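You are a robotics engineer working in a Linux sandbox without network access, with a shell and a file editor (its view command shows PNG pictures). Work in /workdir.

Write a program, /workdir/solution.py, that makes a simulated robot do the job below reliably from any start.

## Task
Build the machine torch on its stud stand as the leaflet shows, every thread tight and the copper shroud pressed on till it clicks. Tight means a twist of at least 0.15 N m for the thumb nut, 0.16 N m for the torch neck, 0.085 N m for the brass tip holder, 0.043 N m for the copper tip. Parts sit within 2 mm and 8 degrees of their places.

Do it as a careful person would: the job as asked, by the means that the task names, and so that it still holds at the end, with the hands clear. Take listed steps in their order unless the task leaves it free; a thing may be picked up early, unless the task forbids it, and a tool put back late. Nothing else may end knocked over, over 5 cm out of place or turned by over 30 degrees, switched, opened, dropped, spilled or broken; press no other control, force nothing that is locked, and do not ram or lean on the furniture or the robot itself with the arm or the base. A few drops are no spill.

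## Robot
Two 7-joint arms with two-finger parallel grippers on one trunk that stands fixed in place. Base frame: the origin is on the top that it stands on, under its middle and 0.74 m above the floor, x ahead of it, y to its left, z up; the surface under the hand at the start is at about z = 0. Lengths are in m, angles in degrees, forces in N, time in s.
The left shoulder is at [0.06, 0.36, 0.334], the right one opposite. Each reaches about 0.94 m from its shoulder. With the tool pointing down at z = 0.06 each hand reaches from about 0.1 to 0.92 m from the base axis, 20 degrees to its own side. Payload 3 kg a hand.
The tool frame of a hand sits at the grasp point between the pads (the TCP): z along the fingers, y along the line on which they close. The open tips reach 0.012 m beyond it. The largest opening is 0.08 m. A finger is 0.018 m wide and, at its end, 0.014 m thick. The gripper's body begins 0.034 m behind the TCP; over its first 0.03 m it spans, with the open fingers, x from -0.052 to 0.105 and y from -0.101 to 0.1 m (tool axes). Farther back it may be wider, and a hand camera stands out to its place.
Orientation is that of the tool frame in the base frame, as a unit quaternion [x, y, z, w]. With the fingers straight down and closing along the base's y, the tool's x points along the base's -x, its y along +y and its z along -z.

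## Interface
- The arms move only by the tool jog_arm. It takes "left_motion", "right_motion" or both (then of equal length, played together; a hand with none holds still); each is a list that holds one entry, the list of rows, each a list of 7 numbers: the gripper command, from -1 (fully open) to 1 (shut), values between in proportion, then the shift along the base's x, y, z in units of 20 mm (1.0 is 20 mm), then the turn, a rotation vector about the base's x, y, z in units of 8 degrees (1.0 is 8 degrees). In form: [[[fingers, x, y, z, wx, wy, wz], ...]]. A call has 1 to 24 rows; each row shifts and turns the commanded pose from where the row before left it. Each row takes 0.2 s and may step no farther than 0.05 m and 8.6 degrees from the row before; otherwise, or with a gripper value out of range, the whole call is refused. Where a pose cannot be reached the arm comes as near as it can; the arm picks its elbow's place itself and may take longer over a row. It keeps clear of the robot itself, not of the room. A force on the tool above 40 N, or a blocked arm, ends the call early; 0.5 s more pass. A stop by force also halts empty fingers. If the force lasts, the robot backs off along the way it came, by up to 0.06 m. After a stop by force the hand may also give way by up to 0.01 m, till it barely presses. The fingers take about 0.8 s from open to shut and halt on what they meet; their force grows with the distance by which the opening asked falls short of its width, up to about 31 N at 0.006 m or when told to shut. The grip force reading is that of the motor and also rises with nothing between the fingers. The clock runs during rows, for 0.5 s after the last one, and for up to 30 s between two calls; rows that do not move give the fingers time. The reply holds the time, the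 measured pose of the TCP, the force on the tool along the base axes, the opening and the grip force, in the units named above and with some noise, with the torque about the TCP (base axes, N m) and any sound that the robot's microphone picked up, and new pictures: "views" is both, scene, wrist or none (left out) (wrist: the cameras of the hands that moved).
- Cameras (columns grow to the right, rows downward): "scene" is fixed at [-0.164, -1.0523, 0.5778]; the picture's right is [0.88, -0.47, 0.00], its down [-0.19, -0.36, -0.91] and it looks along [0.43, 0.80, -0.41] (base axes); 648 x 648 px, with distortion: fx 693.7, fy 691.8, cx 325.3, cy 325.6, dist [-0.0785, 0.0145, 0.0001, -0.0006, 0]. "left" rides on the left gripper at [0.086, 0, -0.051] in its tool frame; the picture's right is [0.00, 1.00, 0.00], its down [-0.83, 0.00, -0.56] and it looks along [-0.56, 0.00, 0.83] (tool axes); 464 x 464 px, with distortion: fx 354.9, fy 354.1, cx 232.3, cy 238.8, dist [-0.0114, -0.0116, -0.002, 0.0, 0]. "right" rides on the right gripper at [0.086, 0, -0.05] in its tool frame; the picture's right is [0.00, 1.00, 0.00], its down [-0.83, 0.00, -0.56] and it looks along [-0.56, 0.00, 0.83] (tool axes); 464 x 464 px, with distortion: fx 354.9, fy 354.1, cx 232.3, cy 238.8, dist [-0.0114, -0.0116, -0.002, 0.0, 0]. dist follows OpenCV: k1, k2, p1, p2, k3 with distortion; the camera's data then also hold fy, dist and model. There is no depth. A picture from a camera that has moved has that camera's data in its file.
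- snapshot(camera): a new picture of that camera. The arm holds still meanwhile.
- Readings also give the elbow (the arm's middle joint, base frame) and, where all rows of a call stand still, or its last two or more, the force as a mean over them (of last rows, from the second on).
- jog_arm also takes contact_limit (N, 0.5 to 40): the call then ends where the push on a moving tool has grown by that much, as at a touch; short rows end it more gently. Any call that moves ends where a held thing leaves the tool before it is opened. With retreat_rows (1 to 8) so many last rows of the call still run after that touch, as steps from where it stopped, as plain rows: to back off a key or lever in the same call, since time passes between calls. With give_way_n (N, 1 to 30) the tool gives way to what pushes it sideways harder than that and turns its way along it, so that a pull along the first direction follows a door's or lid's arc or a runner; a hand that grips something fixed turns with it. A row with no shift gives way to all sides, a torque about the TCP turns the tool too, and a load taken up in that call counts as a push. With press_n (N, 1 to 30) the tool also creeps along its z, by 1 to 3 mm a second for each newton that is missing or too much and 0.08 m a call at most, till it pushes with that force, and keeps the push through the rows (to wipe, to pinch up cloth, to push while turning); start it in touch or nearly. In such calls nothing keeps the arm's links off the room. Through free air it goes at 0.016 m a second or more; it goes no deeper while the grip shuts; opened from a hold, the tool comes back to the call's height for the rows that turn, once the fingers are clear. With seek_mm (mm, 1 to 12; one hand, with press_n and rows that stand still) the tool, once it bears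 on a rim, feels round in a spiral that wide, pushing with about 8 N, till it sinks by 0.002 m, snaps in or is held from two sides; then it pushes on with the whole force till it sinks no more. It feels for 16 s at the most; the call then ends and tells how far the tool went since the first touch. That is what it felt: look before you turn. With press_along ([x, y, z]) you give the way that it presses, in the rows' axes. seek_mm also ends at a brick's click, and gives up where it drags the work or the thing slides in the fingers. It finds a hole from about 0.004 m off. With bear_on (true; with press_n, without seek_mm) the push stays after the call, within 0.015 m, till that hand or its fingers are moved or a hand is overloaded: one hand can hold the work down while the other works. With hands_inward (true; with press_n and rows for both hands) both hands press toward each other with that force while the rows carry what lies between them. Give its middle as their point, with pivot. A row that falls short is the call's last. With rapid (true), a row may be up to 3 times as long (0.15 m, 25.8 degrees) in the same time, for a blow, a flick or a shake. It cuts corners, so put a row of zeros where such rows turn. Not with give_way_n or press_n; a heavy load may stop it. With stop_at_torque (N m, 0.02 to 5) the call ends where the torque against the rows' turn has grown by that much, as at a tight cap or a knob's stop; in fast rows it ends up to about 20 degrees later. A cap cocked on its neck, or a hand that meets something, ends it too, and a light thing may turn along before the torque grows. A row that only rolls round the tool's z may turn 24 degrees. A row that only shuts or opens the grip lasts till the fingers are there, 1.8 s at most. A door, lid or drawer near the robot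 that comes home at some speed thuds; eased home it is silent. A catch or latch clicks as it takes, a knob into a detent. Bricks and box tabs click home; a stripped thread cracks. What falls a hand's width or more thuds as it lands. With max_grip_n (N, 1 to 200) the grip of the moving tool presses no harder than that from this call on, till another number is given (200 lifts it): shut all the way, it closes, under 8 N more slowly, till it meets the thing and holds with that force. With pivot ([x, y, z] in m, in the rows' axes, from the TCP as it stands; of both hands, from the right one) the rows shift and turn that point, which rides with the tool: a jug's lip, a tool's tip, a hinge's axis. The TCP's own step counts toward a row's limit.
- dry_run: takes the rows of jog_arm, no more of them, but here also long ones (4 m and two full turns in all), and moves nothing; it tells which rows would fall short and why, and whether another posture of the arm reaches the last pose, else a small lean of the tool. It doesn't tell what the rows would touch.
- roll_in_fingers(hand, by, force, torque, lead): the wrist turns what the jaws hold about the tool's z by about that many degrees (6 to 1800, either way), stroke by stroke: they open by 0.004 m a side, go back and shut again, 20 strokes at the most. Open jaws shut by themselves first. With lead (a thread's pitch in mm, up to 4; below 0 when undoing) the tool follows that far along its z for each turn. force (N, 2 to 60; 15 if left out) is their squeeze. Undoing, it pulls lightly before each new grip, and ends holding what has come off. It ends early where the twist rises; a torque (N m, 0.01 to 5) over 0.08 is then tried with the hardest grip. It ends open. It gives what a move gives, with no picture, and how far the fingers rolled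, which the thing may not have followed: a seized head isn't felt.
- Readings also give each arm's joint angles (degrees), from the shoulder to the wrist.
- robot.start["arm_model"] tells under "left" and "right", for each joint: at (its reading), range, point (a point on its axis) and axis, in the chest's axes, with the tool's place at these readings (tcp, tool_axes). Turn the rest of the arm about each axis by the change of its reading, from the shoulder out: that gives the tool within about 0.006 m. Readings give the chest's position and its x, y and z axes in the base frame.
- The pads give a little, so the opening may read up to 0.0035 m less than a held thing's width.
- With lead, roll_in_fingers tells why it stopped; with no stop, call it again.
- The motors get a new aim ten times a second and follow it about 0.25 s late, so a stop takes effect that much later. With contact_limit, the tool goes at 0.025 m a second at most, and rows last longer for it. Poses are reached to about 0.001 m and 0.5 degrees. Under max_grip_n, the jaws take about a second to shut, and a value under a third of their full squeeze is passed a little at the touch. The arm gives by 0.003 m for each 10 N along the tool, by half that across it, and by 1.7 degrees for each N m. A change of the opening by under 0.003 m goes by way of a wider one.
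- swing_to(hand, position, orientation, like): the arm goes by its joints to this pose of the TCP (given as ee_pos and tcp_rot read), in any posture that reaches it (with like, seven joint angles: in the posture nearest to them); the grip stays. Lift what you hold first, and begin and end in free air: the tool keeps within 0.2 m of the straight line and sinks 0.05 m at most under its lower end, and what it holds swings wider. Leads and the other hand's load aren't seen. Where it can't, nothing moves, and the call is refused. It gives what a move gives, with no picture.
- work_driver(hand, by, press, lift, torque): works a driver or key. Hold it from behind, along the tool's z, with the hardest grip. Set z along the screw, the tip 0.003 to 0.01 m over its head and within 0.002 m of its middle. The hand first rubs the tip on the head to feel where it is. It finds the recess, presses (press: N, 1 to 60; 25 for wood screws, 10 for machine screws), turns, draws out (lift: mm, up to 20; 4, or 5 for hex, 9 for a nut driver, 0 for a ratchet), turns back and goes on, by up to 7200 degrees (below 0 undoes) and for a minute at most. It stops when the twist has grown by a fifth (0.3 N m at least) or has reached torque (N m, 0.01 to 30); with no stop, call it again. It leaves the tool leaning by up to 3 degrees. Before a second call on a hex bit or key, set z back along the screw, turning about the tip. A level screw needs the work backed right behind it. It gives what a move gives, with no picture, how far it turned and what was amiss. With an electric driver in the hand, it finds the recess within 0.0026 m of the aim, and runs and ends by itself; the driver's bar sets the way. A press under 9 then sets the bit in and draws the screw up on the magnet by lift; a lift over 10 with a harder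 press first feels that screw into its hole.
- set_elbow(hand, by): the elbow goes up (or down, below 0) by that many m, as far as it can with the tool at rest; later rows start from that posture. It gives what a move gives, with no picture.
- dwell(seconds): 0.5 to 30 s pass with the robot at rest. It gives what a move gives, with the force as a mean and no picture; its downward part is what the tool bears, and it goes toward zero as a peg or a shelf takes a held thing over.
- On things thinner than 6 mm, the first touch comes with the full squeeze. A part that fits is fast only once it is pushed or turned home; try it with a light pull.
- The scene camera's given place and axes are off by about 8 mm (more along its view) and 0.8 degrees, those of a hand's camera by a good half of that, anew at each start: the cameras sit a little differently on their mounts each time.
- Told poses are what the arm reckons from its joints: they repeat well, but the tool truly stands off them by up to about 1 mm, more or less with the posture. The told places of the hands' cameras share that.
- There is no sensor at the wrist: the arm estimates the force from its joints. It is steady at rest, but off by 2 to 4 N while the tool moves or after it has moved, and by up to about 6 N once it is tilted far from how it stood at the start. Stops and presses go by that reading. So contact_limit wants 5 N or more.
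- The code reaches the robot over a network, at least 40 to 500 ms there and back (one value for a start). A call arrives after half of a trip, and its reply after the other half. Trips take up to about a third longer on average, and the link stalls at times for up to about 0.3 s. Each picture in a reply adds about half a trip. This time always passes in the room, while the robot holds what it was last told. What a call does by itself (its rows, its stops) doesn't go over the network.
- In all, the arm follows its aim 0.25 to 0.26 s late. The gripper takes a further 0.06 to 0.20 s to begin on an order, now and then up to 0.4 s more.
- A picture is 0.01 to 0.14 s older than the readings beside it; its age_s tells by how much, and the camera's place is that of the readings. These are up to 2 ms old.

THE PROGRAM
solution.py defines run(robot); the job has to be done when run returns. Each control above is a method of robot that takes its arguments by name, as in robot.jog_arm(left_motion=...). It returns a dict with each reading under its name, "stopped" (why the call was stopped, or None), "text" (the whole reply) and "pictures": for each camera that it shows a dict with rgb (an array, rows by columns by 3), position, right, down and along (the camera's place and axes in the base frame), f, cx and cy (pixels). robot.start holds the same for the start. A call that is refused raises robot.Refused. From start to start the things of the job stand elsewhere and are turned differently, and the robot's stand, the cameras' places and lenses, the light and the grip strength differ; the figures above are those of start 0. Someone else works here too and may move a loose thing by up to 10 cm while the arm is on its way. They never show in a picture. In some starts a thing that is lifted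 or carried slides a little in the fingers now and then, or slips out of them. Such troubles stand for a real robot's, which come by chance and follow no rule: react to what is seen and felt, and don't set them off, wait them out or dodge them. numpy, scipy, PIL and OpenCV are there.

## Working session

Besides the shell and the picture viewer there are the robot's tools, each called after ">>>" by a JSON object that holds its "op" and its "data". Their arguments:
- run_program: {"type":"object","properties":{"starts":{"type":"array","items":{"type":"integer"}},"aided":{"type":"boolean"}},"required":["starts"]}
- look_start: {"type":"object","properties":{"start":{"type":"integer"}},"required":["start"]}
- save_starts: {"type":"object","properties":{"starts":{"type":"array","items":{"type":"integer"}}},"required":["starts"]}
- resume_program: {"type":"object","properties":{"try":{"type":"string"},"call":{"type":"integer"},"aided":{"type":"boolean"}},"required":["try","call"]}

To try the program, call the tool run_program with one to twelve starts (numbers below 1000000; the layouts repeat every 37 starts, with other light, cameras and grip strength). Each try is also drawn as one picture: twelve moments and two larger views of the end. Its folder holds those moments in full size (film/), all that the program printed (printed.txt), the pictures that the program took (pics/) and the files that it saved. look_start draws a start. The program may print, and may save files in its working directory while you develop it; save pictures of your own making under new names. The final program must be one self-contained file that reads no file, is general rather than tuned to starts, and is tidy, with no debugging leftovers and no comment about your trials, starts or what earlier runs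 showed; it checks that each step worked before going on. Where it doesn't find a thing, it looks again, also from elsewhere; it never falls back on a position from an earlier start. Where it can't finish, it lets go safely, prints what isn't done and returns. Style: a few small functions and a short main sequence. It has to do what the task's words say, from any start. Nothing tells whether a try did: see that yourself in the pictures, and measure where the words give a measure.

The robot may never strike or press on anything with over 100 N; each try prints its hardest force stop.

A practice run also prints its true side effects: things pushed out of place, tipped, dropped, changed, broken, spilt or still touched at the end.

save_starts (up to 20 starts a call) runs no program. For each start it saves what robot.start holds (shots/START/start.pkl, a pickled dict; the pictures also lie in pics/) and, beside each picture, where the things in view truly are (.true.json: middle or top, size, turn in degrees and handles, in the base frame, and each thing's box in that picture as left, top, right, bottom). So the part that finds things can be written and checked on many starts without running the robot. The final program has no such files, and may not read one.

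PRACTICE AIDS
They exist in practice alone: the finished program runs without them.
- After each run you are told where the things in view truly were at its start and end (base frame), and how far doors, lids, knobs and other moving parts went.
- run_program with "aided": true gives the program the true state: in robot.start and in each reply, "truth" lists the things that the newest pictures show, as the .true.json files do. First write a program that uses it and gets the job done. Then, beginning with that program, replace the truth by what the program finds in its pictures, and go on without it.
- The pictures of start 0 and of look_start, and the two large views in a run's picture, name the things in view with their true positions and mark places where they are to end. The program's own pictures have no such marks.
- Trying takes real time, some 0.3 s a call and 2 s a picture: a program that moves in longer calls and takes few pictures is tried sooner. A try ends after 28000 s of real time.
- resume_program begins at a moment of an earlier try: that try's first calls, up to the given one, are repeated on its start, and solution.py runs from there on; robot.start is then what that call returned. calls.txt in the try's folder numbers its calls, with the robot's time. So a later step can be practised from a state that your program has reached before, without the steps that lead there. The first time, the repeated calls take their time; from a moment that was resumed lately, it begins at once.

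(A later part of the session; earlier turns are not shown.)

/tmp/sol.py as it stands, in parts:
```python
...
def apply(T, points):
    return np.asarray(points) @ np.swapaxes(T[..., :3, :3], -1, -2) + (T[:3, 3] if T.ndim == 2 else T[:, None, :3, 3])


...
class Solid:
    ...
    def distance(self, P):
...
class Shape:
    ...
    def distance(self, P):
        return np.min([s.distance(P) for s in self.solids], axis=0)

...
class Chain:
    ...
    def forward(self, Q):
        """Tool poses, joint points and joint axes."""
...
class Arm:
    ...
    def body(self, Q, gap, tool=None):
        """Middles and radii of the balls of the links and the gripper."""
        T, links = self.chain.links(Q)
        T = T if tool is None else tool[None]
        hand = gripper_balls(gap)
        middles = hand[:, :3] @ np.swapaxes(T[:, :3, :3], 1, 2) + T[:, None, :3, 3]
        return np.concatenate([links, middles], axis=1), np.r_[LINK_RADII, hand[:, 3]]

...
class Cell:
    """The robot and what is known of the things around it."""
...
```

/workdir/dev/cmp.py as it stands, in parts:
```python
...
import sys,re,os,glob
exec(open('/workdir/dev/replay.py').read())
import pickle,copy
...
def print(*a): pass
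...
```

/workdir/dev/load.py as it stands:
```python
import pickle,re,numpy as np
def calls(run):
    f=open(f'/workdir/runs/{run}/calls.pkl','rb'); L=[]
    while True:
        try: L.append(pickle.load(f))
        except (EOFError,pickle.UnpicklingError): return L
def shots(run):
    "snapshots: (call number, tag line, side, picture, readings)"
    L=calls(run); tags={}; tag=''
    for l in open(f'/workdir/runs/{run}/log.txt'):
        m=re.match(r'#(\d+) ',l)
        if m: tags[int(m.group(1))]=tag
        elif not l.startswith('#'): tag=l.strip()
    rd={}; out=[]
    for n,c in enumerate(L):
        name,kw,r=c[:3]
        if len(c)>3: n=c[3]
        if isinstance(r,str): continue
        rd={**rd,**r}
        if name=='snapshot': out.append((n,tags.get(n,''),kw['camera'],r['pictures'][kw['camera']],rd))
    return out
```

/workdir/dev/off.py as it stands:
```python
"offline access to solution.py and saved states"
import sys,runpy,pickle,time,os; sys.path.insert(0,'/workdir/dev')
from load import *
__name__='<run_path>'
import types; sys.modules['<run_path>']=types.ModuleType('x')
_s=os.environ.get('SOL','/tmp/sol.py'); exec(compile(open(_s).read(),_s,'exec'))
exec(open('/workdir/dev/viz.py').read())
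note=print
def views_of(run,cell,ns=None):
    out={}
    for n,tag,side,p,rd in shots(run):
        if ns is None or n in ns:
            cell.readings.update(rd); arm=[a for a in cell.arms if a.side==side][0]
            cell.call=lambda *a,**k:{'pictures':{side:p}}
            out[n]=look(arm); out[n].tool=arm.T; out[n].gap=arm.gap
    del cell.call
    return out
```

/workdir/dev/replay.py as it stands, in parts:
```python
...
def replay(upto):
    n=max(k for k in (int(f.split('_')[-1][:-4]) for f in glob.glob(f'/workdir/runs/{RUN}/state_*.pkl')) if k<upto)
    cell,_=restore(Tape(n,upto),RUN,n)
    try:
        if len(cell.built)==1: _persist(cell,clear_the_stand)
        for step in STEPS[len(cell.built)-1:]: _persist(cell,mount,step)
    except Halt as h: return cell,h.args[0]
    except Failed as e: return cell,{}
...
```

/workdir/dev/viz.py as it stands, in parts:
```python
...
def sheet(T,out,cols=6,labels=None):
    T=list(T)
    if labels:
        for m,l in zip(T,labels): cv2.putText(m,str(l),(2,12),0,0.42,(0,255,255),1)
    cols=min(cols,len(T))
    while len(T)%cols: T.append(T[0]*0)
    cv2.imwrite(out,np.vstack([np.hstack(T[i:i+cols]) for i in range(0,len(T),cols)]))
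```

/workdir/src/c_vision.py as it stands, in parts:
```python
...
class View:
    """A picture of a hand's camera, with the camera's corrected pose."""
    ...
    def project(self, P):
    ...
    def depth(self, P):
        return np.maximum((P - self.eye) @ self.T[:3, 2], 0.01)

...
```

```bash
cd /workdir; grep -n "leant\|blocked" runs/028_*/log.txt | cut -c1-520; grep -n -B14 "^#306" runs/028_start39/log.txt | cut -c1-200
```

```text
runs/028_start39/log.txt:388:#306 t=441.1 rt=729 jog_arm {'left_motion': '2x[0.5, -0.238, 0.46, -0.999, 0.0, 0.0, 0.0]'} p=[0.3794, -0.0082, 0.2789] F=[-2.6, -4.1, -4.6] M=[-0.34, -0.02, 0.11] g=0.0195 0.2N STOP 2 (left hand): the force on the tool passed its limit at 40 N (the readings are from after the stop) {'the left wrist leant on something, up to 50 N': '', 'hardest press of base, trunk or arm so far': '34 N', 'stops so far': '2, the hardest at 40 N'} 
runs/028_start39/log.txt:389:#307 t=441.9 rt=730 jog_arm {'right_motion': '1x[1.0, 0.337, -0.658, 1.305, 0.0, 0.0, 0.0]'} p=[0.4011, -0.0502, 0.3616] F=[1.1, 0.1, -0.4] M=[-0.08, 0.12, -0.04] g=0.0104 23.3N  {'the left wrist leant on something, up to 15 N': '', 'hardest press of base, trunk or arm so far': '34 N', 'stops so far': '2, the hardest at 40 N'} 
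runs/028_start39/log.txt:390:#308 t=444.3 rt=734 swing_to left[-27, 26, 17, 118, 57, 107, -195] p=[0.5092, 0.2492, 0.2602] F=[-3.4, -3.4, -1.5] M=[0.12, 0.14, 0.01] g=0.0195 0.1N  {'the left wrist leant on something, up to 14 N': '', 'hardest press of base, trunk or arm so far': '34 N', 'stops so far': '2, the hardest at 40 N'} 
runs/028_start43/log.txt:1710:#1341 t=2198.2 rt=2867 jog_arm {'left_motion': '1x[0.097, -0.009, -0.009, -0.894, 0.0, 0.0, -0.004]', 'contact_limit': 10} p=[0.3787, -0.1312, 0.0386] F=[-0.3, -0.3, 1.2] M=[0.05, 0.02, 0.03] g=0.036 0.0N STOP 1 (left hand): the arm was blocked (forearm on something outside) {'the left forearm leant on something, up to 44 N': '', 'hardest press of base, trunk or arm so far': '42 N', 'stops so far': 1} 
runs/028_start43/log.txt:1711:#1342 t=2199.5 rt=2870 jog_arm {'left_motion': '1x[0.097, -0.079, 0.131, -1.144, 0.051, 0.015, 0.017]', 'contact_limit': 8} p=[0.3804, -0.1339, 0.0398] F=[-2.8, 0.2, 0.0] M=[0.11, -0.17, 0.01] g=0.036 0.1N STOP 1 (left hand): the arm was blocked (forearm on something outside) {'the left forearm leant on something, up to 42 N': '', 'hardest press of base, trunk or arm so far': '42 N', 'stops so far': 2} 
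runs/028_start43/log.txt:1713:#1343 t=2200.8 rt=2872 jog_arm {'left_motion': '1x[-0.05, 0.0, 0.0, 0.0, 0.0, 0.0, 0.0]'} p=[0.3807, -0.1345, 0.04] F=[-1.0, 0.4, 0.1] M=[0.07, -0.16, 0.0] g=0.042 0.1N  {'the left forearm leant on something, up to 10 N': '', 'hardest press of base, trunk or arm so far': '42 N', 'stops so far': 2} 
runs/028_start43/log.txt:1714:#1344 t=2202.0 rt=2875 jog_arm {'left_motion': '2x[-0.05, -0.014, 0.048, 1.499, 0.0, 0.0, 0.0]'} p=[0.3798, -0.1317, 0.0995] F=[1.5, -2.1, -0.2] M=[0.23, 0.08, 0.03] g=0.042 0.1N  {'the left forearm leant on something, up to 10 N': '', 'hardest press of base, trunk or arm so far': '42 N', 'stops so far': 2} 
runs/028_start43/log.txt:1735:#1361 t=2232.5 rt=2907 jog_arm {'left_motion': '1x[0.097, -0.004, -0.015, -0.878, 0.0, 0.0, -0.001]', 'contact_limit': 10} p=[0.3791, -0.1311, 0.0388] F=[-1.1, -0.1, 0.7] M=[0.1, -0.07, 0.04] g=0.036 0.1N STOP 1 (left hand): the arm was blocked (forearm on something outside) {'the left forearm leant on something, up to 41 N': '', 'hardest press of base, trunk or arm so far': '42 N', 'stops so far': 3} 
runs/028_start43/log.txt:1736:#1362 t=2233.8 rt=2909 jog_arm {'left_motion': '1x[0.097, -0.09, 0.119, -1.139, 0.037, 0.015, -0.009]', 'contact_limit': 8} p=[0.3806, -0.1338, 0.0401] F=[0.2, -0.7, 2.5] M=[0.18, 0.06, 0.14] g=0.036 0.0N STOP 1 (left hand): the arm was blocked (forearm on something outside) {'the left forearm leant on something, up to 43 N': '', 'hardest press of base, trunk or arm so far': '42 N', 'stops so far': 4} 
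runs/028_start43/log.txt:1738:#1363 t=2234.9 rt=2911 jog_arm {'left_motion': '1x[-0.05, 0.0, 0.0, 0.0, 0.0, 0.0, 0.0]'} p=[0.3808, -0.134, 0.0404] F=[-0.6, -0.5, 2.5] M=[0.12, -0.08, 0.11] g=0.042 0.0N  {'the left forearm leant on something, up to 9 N': '', 'hardest press of base, trunk or arm so far': '42 N', 'stops so far': 4} 
runs/028_start43/log.txt:1739:#1364 t=2236.3 rt=2913 jog_arm {'left_motion': '3x[-0.05, -0.011, 0.032, 0.999, 0.0, 0.0, 0.0]'} p=[0.3802, -0.1314, 0.0989] F=[0.0, -1.7, -0.8] M=[0.11, -0.17, 0.14] g=0.042 0.1N  {'the left forearm leant on something, up to 8 N': '', 'hardest press of base, trunk or arm so far': '42 N', 'stops so far': 4} 
374-#294 t=428.8 rt=712 swing_to right[31, -20, -1, 132, 29, 69, -92] p=[0.4099, -0.0662, 0.4019] F=[-0.5, 0.3, -1.0] M=[0.03, -0.01, 0.1] g=0.0195 0.0N  {'stops so far': '1, the hardest at 40 N'} 
375-#295 t=None rt=714 snapshot {'camera': 'right'}   
376-#296 t=431.5 rt=716 swing_to right[31, -20, -1, 132, 29, 69, -172] p=[0.4099, -0.0657, 0.4022] F=[0.3, -2.1, -0.1] M=[0.16, -0.02, -0.04] g=0.0195 0.0N  {'stops so far': '1, the hardest at 40 N'} 
377-#297 t=432.2 rt=717 jog_arm {'right_motion': '1x[0.5, -0.0, -0.014, 0.013, 0.013, 0.017, 0.033]'} p=[0.4099, -0.0657, 0.4022] F=[0.1, -1.7, -0.5] M=[0.12, 0.0, -0.05] g=0.0195 0.0N  {'stops so far
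378-#298 t=None rt=719 snapshot {'camera': 'right'}   
379-   home_in 0.59 0.54 [ 0.3 -1.  -0.3] [-0.8 -0.   0.6] <-1 -1 0 t27/153>
380-#299 t=433.4 rt=720 jog_arm {'right_motion': '2x[0.5, -0.228, 0.451, -1.0, -0.048, -0.001, 0.04]'} p=[0.4006, -0.0481, 0.3623] F=[-0.7, -1.4, 0.6] M=[0.11, -0.09, -0.1] g=0.0195 0.0N  {'stops so f
381-#300 t=None rt=721 snapshot {'camera': 'right'}   
382-   home_in 0.64 0.56 [ 0.7 -0.8 -1. ] [ 1.9  0.9 -0.3] <-0 -0 -0 t30/153>
383-#301 t=435.6 rt=723 jog_arm {'right_motion': '1x[0.5, -0.168, 0.299, -0.872, 0.33, 0.113, -0.125]', 'contact_limit': 10} p=[0.3971, -0.0425, 0.3453] F=[-0.2, -2.2, -0.1] M=[0.17, 0.06, -0.03] g=0.
384-#302 t=436.6 rt=724 jog_arm {'right_motion': '1x[0.5, -0.135, 0.263, -0.522, 0.0, -0.0, 0.0]', 'contact_limit': 8} p=[0.3943, -0.0372, 0.3351] F=[0.6, -1.2, -0.6] M=[0.06, 0.15, 0.11] g=0.0195 0.1
385-#303 t=438.0 rt=726 jog_arm {'right_motion': '1x[1.0, 0.0, 0.0, 0.0, 0.0, 0.0, 0.0]', 'max_grip_n': 25} p=[0.3943, -0.0371, 0.3352] F=[0.6, -1.1, -0.4] M=[0.02, 0.14, 0.1] g=0.0104 22.8N  {'stops 
386-#304 t=439.1 rt=727 jog_arm {'left_motion': '1x[0.5, 0.0, 0.0, 0.0, 0.0, 0.0, 0.0]'} p=[0.3883, -0.0237, 0.3097] F=[-3.3, -4.1, -3.8] M=[-0.37, 0.22, 0.32] g=0.0195 0.1N  {'stops so far': '1, the 
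387-#305 t=440.1 rt=728 jog_arm {'left_motion': '2x[0.5, -0.079, 0.153, -0.333, 0.0, 0.0, 0.0]'} p=[0.3846, -0.017, 0.296] F=[-3.5, -4.5, -2.9] M=[-0.35, 0.1, 0.34] g=0.0195 0.0N  {'stops so far': '1,
388:#306 t=441.1 rt=729 jog_arm {'left_motion': '2x[0.5, -0.238, 0.46, -0.999, 0.0, 0.0, 0.0]'} p=[0.3794, -0.0082, 0.2789] F=[-2.6, -4.1, -4.6] M=[-0.34, -0.02, 0.11] g=0.0195 0.2N STOP 2 (left hand)
```

```bash
cd /workdir; cat > /tmp/t.py <<'E'
import sys
exec(open('/workdir/dev/replay.py').read())
n=int(sys.argv[2])
cell,F=replay(n)
arm=cell.arms[0]
print(arm.q, arm.T[:3,3])
P,r=arm.body(arm.q,arm.gap); P=P[0]
for t in cell.things:
    d=t.distance(P,0.2)-r; i=d.argmin()
    if d[i]<0.04 and (i<20 or i>60): print(t.kind,(t.middle*1000).round(),i,round(d[i]*1000,1),(P[i]*1000).round(),r[i])
    d=d[:20]; i=d.argmin()
    if d[i]<0.05: print('  link',t.kind,i,round(d[i]*1000,1),(P[i]*1000).round(),r[i], (d*1000).round()[10:])
print('table',((P[:,2]-r)*1000).round()[10:20], ((P[:,2]-r)*1000).round()[-5:])
T,pts,ax=arm.chain.forward(arm.q); print((pts[0]*1000).round(),ax[0].round(2))
if 'pick' in F: print(F['pick']['posture'])
E
OMP_NUM_THREADS=1 python3 /tmp/t.py 028_start43 1341; OMP_NUM_THREADS=1 python3 /tmp/t.py 028_start39 306
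```

```text
[  54.8   34.3    2.   118.8   -1.4   25.9 -124.3] [ 0.3787 -0.1312  0.0386]
robot's foot [ 60. 360.  50.] 0 -140.0 [ 60. 360.  50.] 0.09
  link robot's foot 0 -140.0 [ 60. 360.  50.] 0.09 [140. 140. 142. 142. 142. 160. 160. 160. 147. 144.]
stand [291. -79.  42.] 116 30.7 [ 338. -129.   82.] 0.013000000000000001
spring housing [291. -79.  38.] 114 29.2 [ 338. -117.   82.] 0.013000000000000001
die spring [302. -98.  46.] 114 29.8 [ 338. -117.   82.] 0.013000000000000001
neck plate [291. -79.  65.] 114 13.2 [ 338. -117.   82.] 0.013000000000000001
thumb nut [ 291. -128.   75.] 116 22.7 [ 338. -129.   82.] 0.013000000000000001
torch neck [291. -79. 114.] 114 32.7 [ 338. -117.   82.] 0.013000000000000001
brass tip holder [291. -79. 161.] 19 38.0 [348. -42. 243.] 0.056
  link brass tip holder 19 38.0 [348. -42. 243.] 0.056 [140. 140. 142. 142. 142. 160. 160. 130.  88.  38.]
gas diffuser [291. -79. 158.] 19 39.0 [348. -42. 243.] 0.056
  link gas diffuser 19 39.0 [348. -42. 243.] 0.056 [140. 140. 142. 142. 142. 160. 160. 132.  87.  39.]
copper tip [291. -79. 180.] 19 25.7 [348. -42. 243.] 0.056
  link copper tip 19 25.7 [348. -42. 243.] 0.056 [140. 140. 142. 142. 142. 160. 160. 119.  82.  26.]
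table [489. 487. 476. 425. 381. 357. 305. 254. 190. 187.] [121. 156. 191. 231. 132.]
[[  60.  360.  334.]
 [  60.  360.  334.]
 [ 163.  214.  595.]
 [ 199.  157.  548.]
 [ 331.  -52.  243.]
 [ 331.  -52.  243.]
 [ 378. -129.  138.]] [[ 0.    0.   -1.  ]
 [ 0.82  0.58  0.  ]
 [-0.32  0.46 -0.83]
 [ 0.83  0.55 -0.02]
 [-0.24  0.39  0.89]
 [ 0.85  0.53 -0.01]
 [-0.    0.02  1.  ]]
[  56.8855   26.8796   -0.0386  120.8568    0.9663   31.5719 -125.6637]
[  -2.9   50.4   33.3  139.   113.3  134.2 -194.7] [ 0.3794 -0.0082  0.2789]
robot's foot [ 60. 360.  50.] 0 -140.0 [ 60. 360.  50.] 0.09
  link robot's foot 0 -140.0 [ 60. 360.  50.] 0.09 [140. 140. 142. 142. 142. 160. 160. 160. 147. 144.]
plate board [323. 168.  12.] 125 0.3 [329.  89.  66.] 0.047
table [446. 399. 367. 315. 270. 263. 211. 159.  95.  78.] [117.  85.  54.  19. 132.]
[[ 60. 360. 334.]
 [ 60. 360. 334.]
 [303. 372. 536.]
 [349. 329. 482.]
 [344. 156. 130.]
 [344. 156. 130.]
 [358.  32. 190.]] [[ 0.    0.   -1.  ]
 [-0.05  1.    0.  ]
 [-0.77 -0.04 -0.64]
 [ 0.31  0.85 -0.42]
 [ 0.21  0.37  0.9 ]
 [-0.97  0.    0.23]
 [-0.21  0.41 -0.89]]
```

```bash
cd /workdir; ls runs/028_start43/ runs/028_start43/film | head -40; cat dev/load.py; cat start0/pics/000_scene.json | head -40
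```

```text
runs/028_start43/:
calls.pkl
calls.txt
film
film.png
log.txt
pics
printed.txt
solution.py
state_1013.pkl
state_1165.pkl
state_1217.pkl
state_1322.pkl
state_138.pkl
state_179.pkl
state_220.pkl
state_270.pkl
state_317.pkl
state_489.pkl
state_531.pkl
state_746.pkl
state_865.pkl
state_95.pkl
state_973.pkl

runs/028_start43/film:
00_0s.png
01_47s.png
02_97s.png
03_226s.png
04_356s.png
05_548s.png
06_753s.png
07_929s.png
08_1144s.png
09_1564s.png
10_1924s.png
11_2319s.png
import pickle,re,numpy as np
def calls(run):
    f=open(f'/workdir/runs/{run}/calls.pkl','rb'); L=[]
    while True:
        try: L.append(pickle.load(f))
        except (EOFError,pickle.UnpicklingError): return L
def shots(run):
    "snapshots: (call number, tag line, side, picture, readings)"
    L=calls(run); tags={}; tag=''
    for l in open(f'/workdir/runs/{run}/log.txt'):
        m=re.match(r'#(\d+) ',l)
        if m: tags[int(m.group(1))]=tag
        elif not l.startswith('#'): tag=l.strip()
    rd={}; out=[]
    for n,c in enumerate(L):
        name,kw,r=c[:3]
        if len(c)>3: n=c[3]
        if isinstance(r,str): continue
        rd={**rd,**r}
        if name=='snapshot': out.append((n,tags.get(n,''),kw['camera'],r['pictures'][kw['camera']],rd))
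    return out
{"position": [-0.164, -1.0523, 0.5778], "right": [0.8808, -0.4735, 0.0], "down": [-0.1945, -0.3618, -0.9118], "along": [0.4317, 0.8031, -0.4107], "f": 693.7, "cx": 325.3, "cy": 325.6, "fy": 691.8, "dist": [-0.0785, 0.0145, 0.0001, -0.0006, 0], "model": "radial", "age_s": 0.071}
```

```bash
cd /workdir; cat > /tmp/t.py <<'E'
exec(open('/workdir/dev/off.py').read())
import glob
out=[]
for st in (0,5):
    S=pickle.load(open(f'/workdir/shots/{st}/start.pkl','rb'))
    cell=Cell(type('R',(),{'start':S}))
    p=S['pictures']['scene']; v=View(p,cell.arms[0]); z=2
    im=cv2.resize(p['rgb'][:,:,::-1],None,fx=z,fy=z,interpolation=cv2.INTER_CUBIC); im0=im.copy()
    for a in cell.arms:
        P,r=a.body(a.q,a.gap); print(a.side,a.chain.forward(a.q)[2][0].round(2).tolist(),a.q)
        for i in range(12,20):
            c=v.project(P[0,i])*z; cv2.circle(im,c.astype(int).tolist(),int(z*r[i]*v.focal[0]/v.depth(P[0,i])),(0,255,0) if i<15 else (0,0,255),1)
    out.append(im)
cv2.imwrite('/tmp/a.png',np.hstack([o[:900] for o in out[:1]]))
E
python3 /tmp/t.py; ls shots | head -50 | tr '\n' ' '
```

```text
left [[0.0, 0.0, -1.0], [0.57, 0.82, 0.0], [-0.19, 0.13, -0.97], [0.7, 0.71, -0.04], [-0.65, 0.67, 0.35], [0.71, 0.7, -0.0], [0.0, -0.0, 1.0]] [34.9 13.3 10.1 97.7 -2.4 69.3 45.6]
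right [[0.0, 0.0, 1.0], [0.95, 0.3, 0.0], [-0.1, 0.31, 0.95], [0.95, 0.32, -0.01], [0.25, -0.75, -0.61], [0.95, 0.31, -0.0], [-0.0, -0.0, -1.0]] [-72.5 -18.7   0.9 146.1   0.3  52.6 -71.9]
left [[0.0, 0.0, -1.0], [-0.12, 0.99, 0.0], [0.49, 0.06, -0.87], [-0.13, 0.99, -0.01], [-0.9, -0.12, 0.42], [-0.13, 0.99, 0.0], [0.0, -0.0, 1.0]] [ -7.1 -29.6  -0.7 144.3  -0.4  65.3  -7.6]
right [[0.0, 0.0, 1.0], [-0.44, 0.9, 0.0], [0.32, 0.15, 0.94], [-0.52, 0.86, 0.03], [0.74, 0.46, -0.49], [-0.53, 0.85, -0.0], [0.0, -0.0, -1.0]] [25.8 20.7  5.6 98.9 -2.3 60.5 32.2]
0 1 10 11 12 13 14 15 16 17 18 19 2 20 21 22 23 24 25 26 27 29 3 30 31 32 33 34 35 36 37 38 39 4 5 6 7 74 75 8 9 
```

View /tmp/a.png

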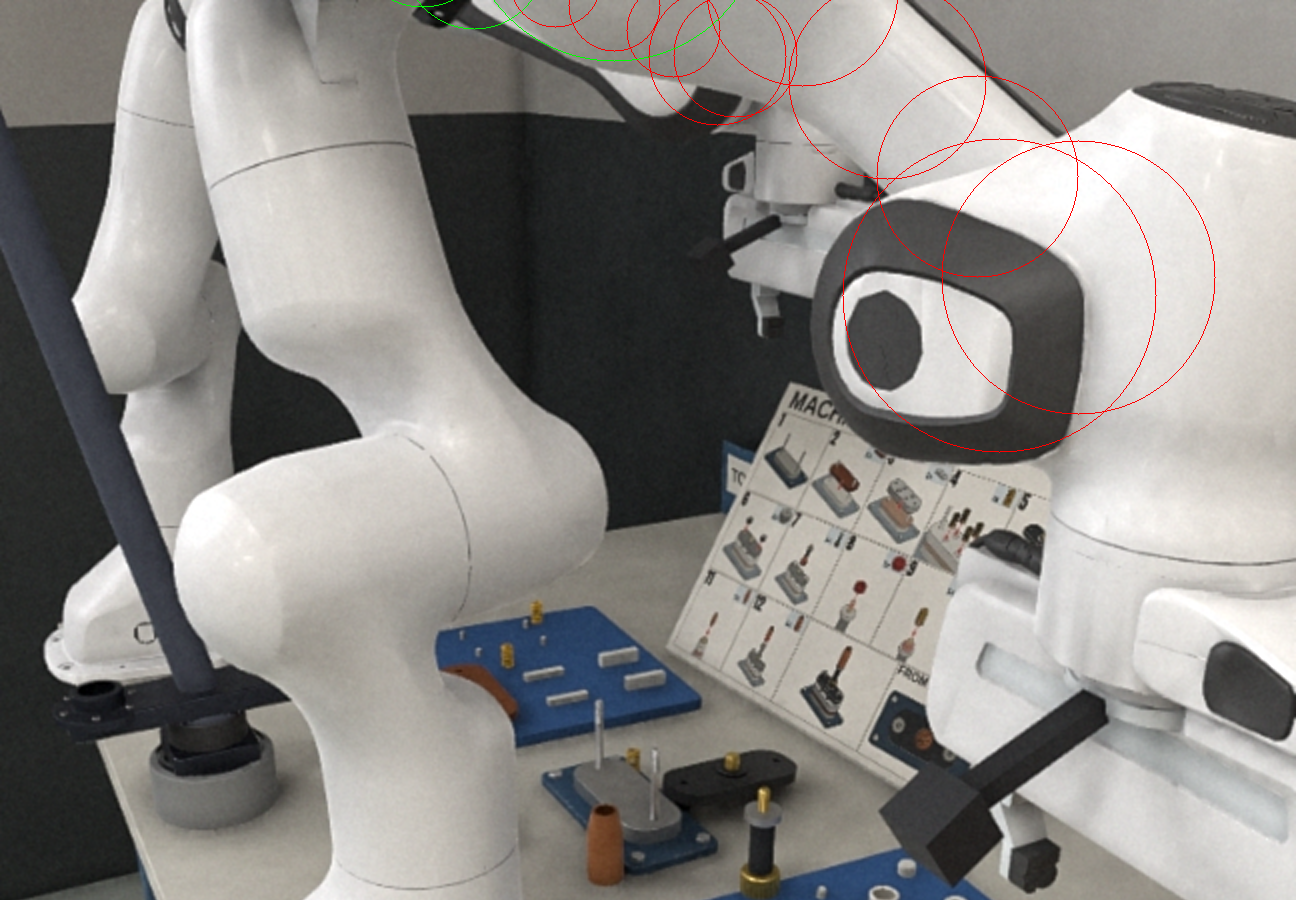

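View /workdir/runs/028_start43/film.png

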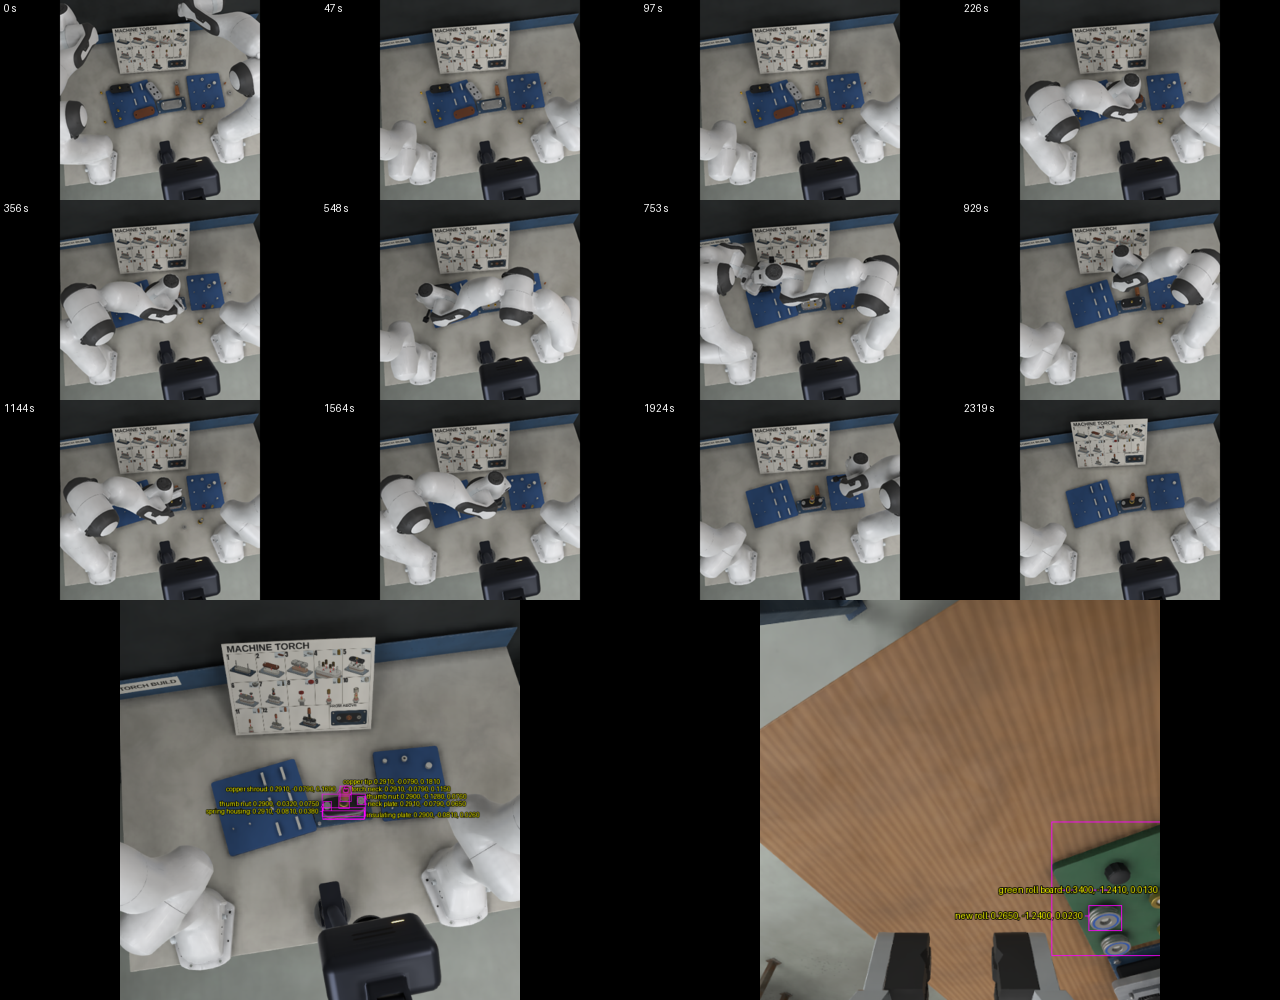

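```bash
cd /workdir; cat > /tmp/t.py <<'E'
exec(open('/workdir/dev/off.py').read())
import glob
out=[]
for st in (0,1,2,3,4,5,6,7,8,9,10,11,12,13,14,15,16,17,18,19,20):
    S=pickle.load(open(f'/workdir/shots/{st}/start.pkl','rb'))
    cell=Cell(type('R',(),{'start':S}))
    p=S['pictures']['scene']; v=View(p,cell.arms[0])
    for a in cell.arms:
        m=apply(a.T,[0,0,-0.12]); c=v.project(m); h=int(0.19*v.focal[0]/v.depth(m))
        if (c<0.5*h).any() or (c>648-0.5*h).any(): continue
        z=400/(2*h); M=np.array([[z,0,-(c[0]-h)*z],[0,z,-(c[1]-h)*z]])
        im=cv2.warpAffine(np.ascontiguousarray(p['rgb'][:,:,::-1]),M,(400,400),flags=cv2.INTER_CUBIC)
        P,r=a.body(a.q,a.gap,a.T)
        for i in list(range(15,20))+list(range(len(r)-5,len(r))):
            q=M[:,:2]@v.project(P[0,i])+M[:,2]; cv2.circle(im,q.astype(int).tolist(),int(z*r[i]*v.focal[0]/v.depth(P[0,i])),(0,255,0) if i==len(r)-1 else (0,0,255),1)
        out.append((im,f'{st} {a.side}'))
L=[o for o in out if 'left' in o[1]][:6]+[o for o in out if 'right' in o[1]][:6]
sheet([o[0] for o in L],'/tmp/a.png',4,[o[1] for o in L])
E
python3 /tmp/t.py; cat /tmp/bash_jobs.1000/39a6b0e0c418/rc; ls /tmp/cmp_*
```

```text
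/tmp/cmp_028_start40.pkl
/tmp/cmp_028_start42.pkl
/tmp/cmp_028_start43.pkl
/tmp/cmp_028_start44.pkl
/tmp/cmp_028_start45.pkl
/tmp/cmp_028_start51.pkl
/tmp/cmp_028_start70.pklcat: /tmp/bash_jobs.1000/39a6b0e0c418/rc: No such file or directory
```

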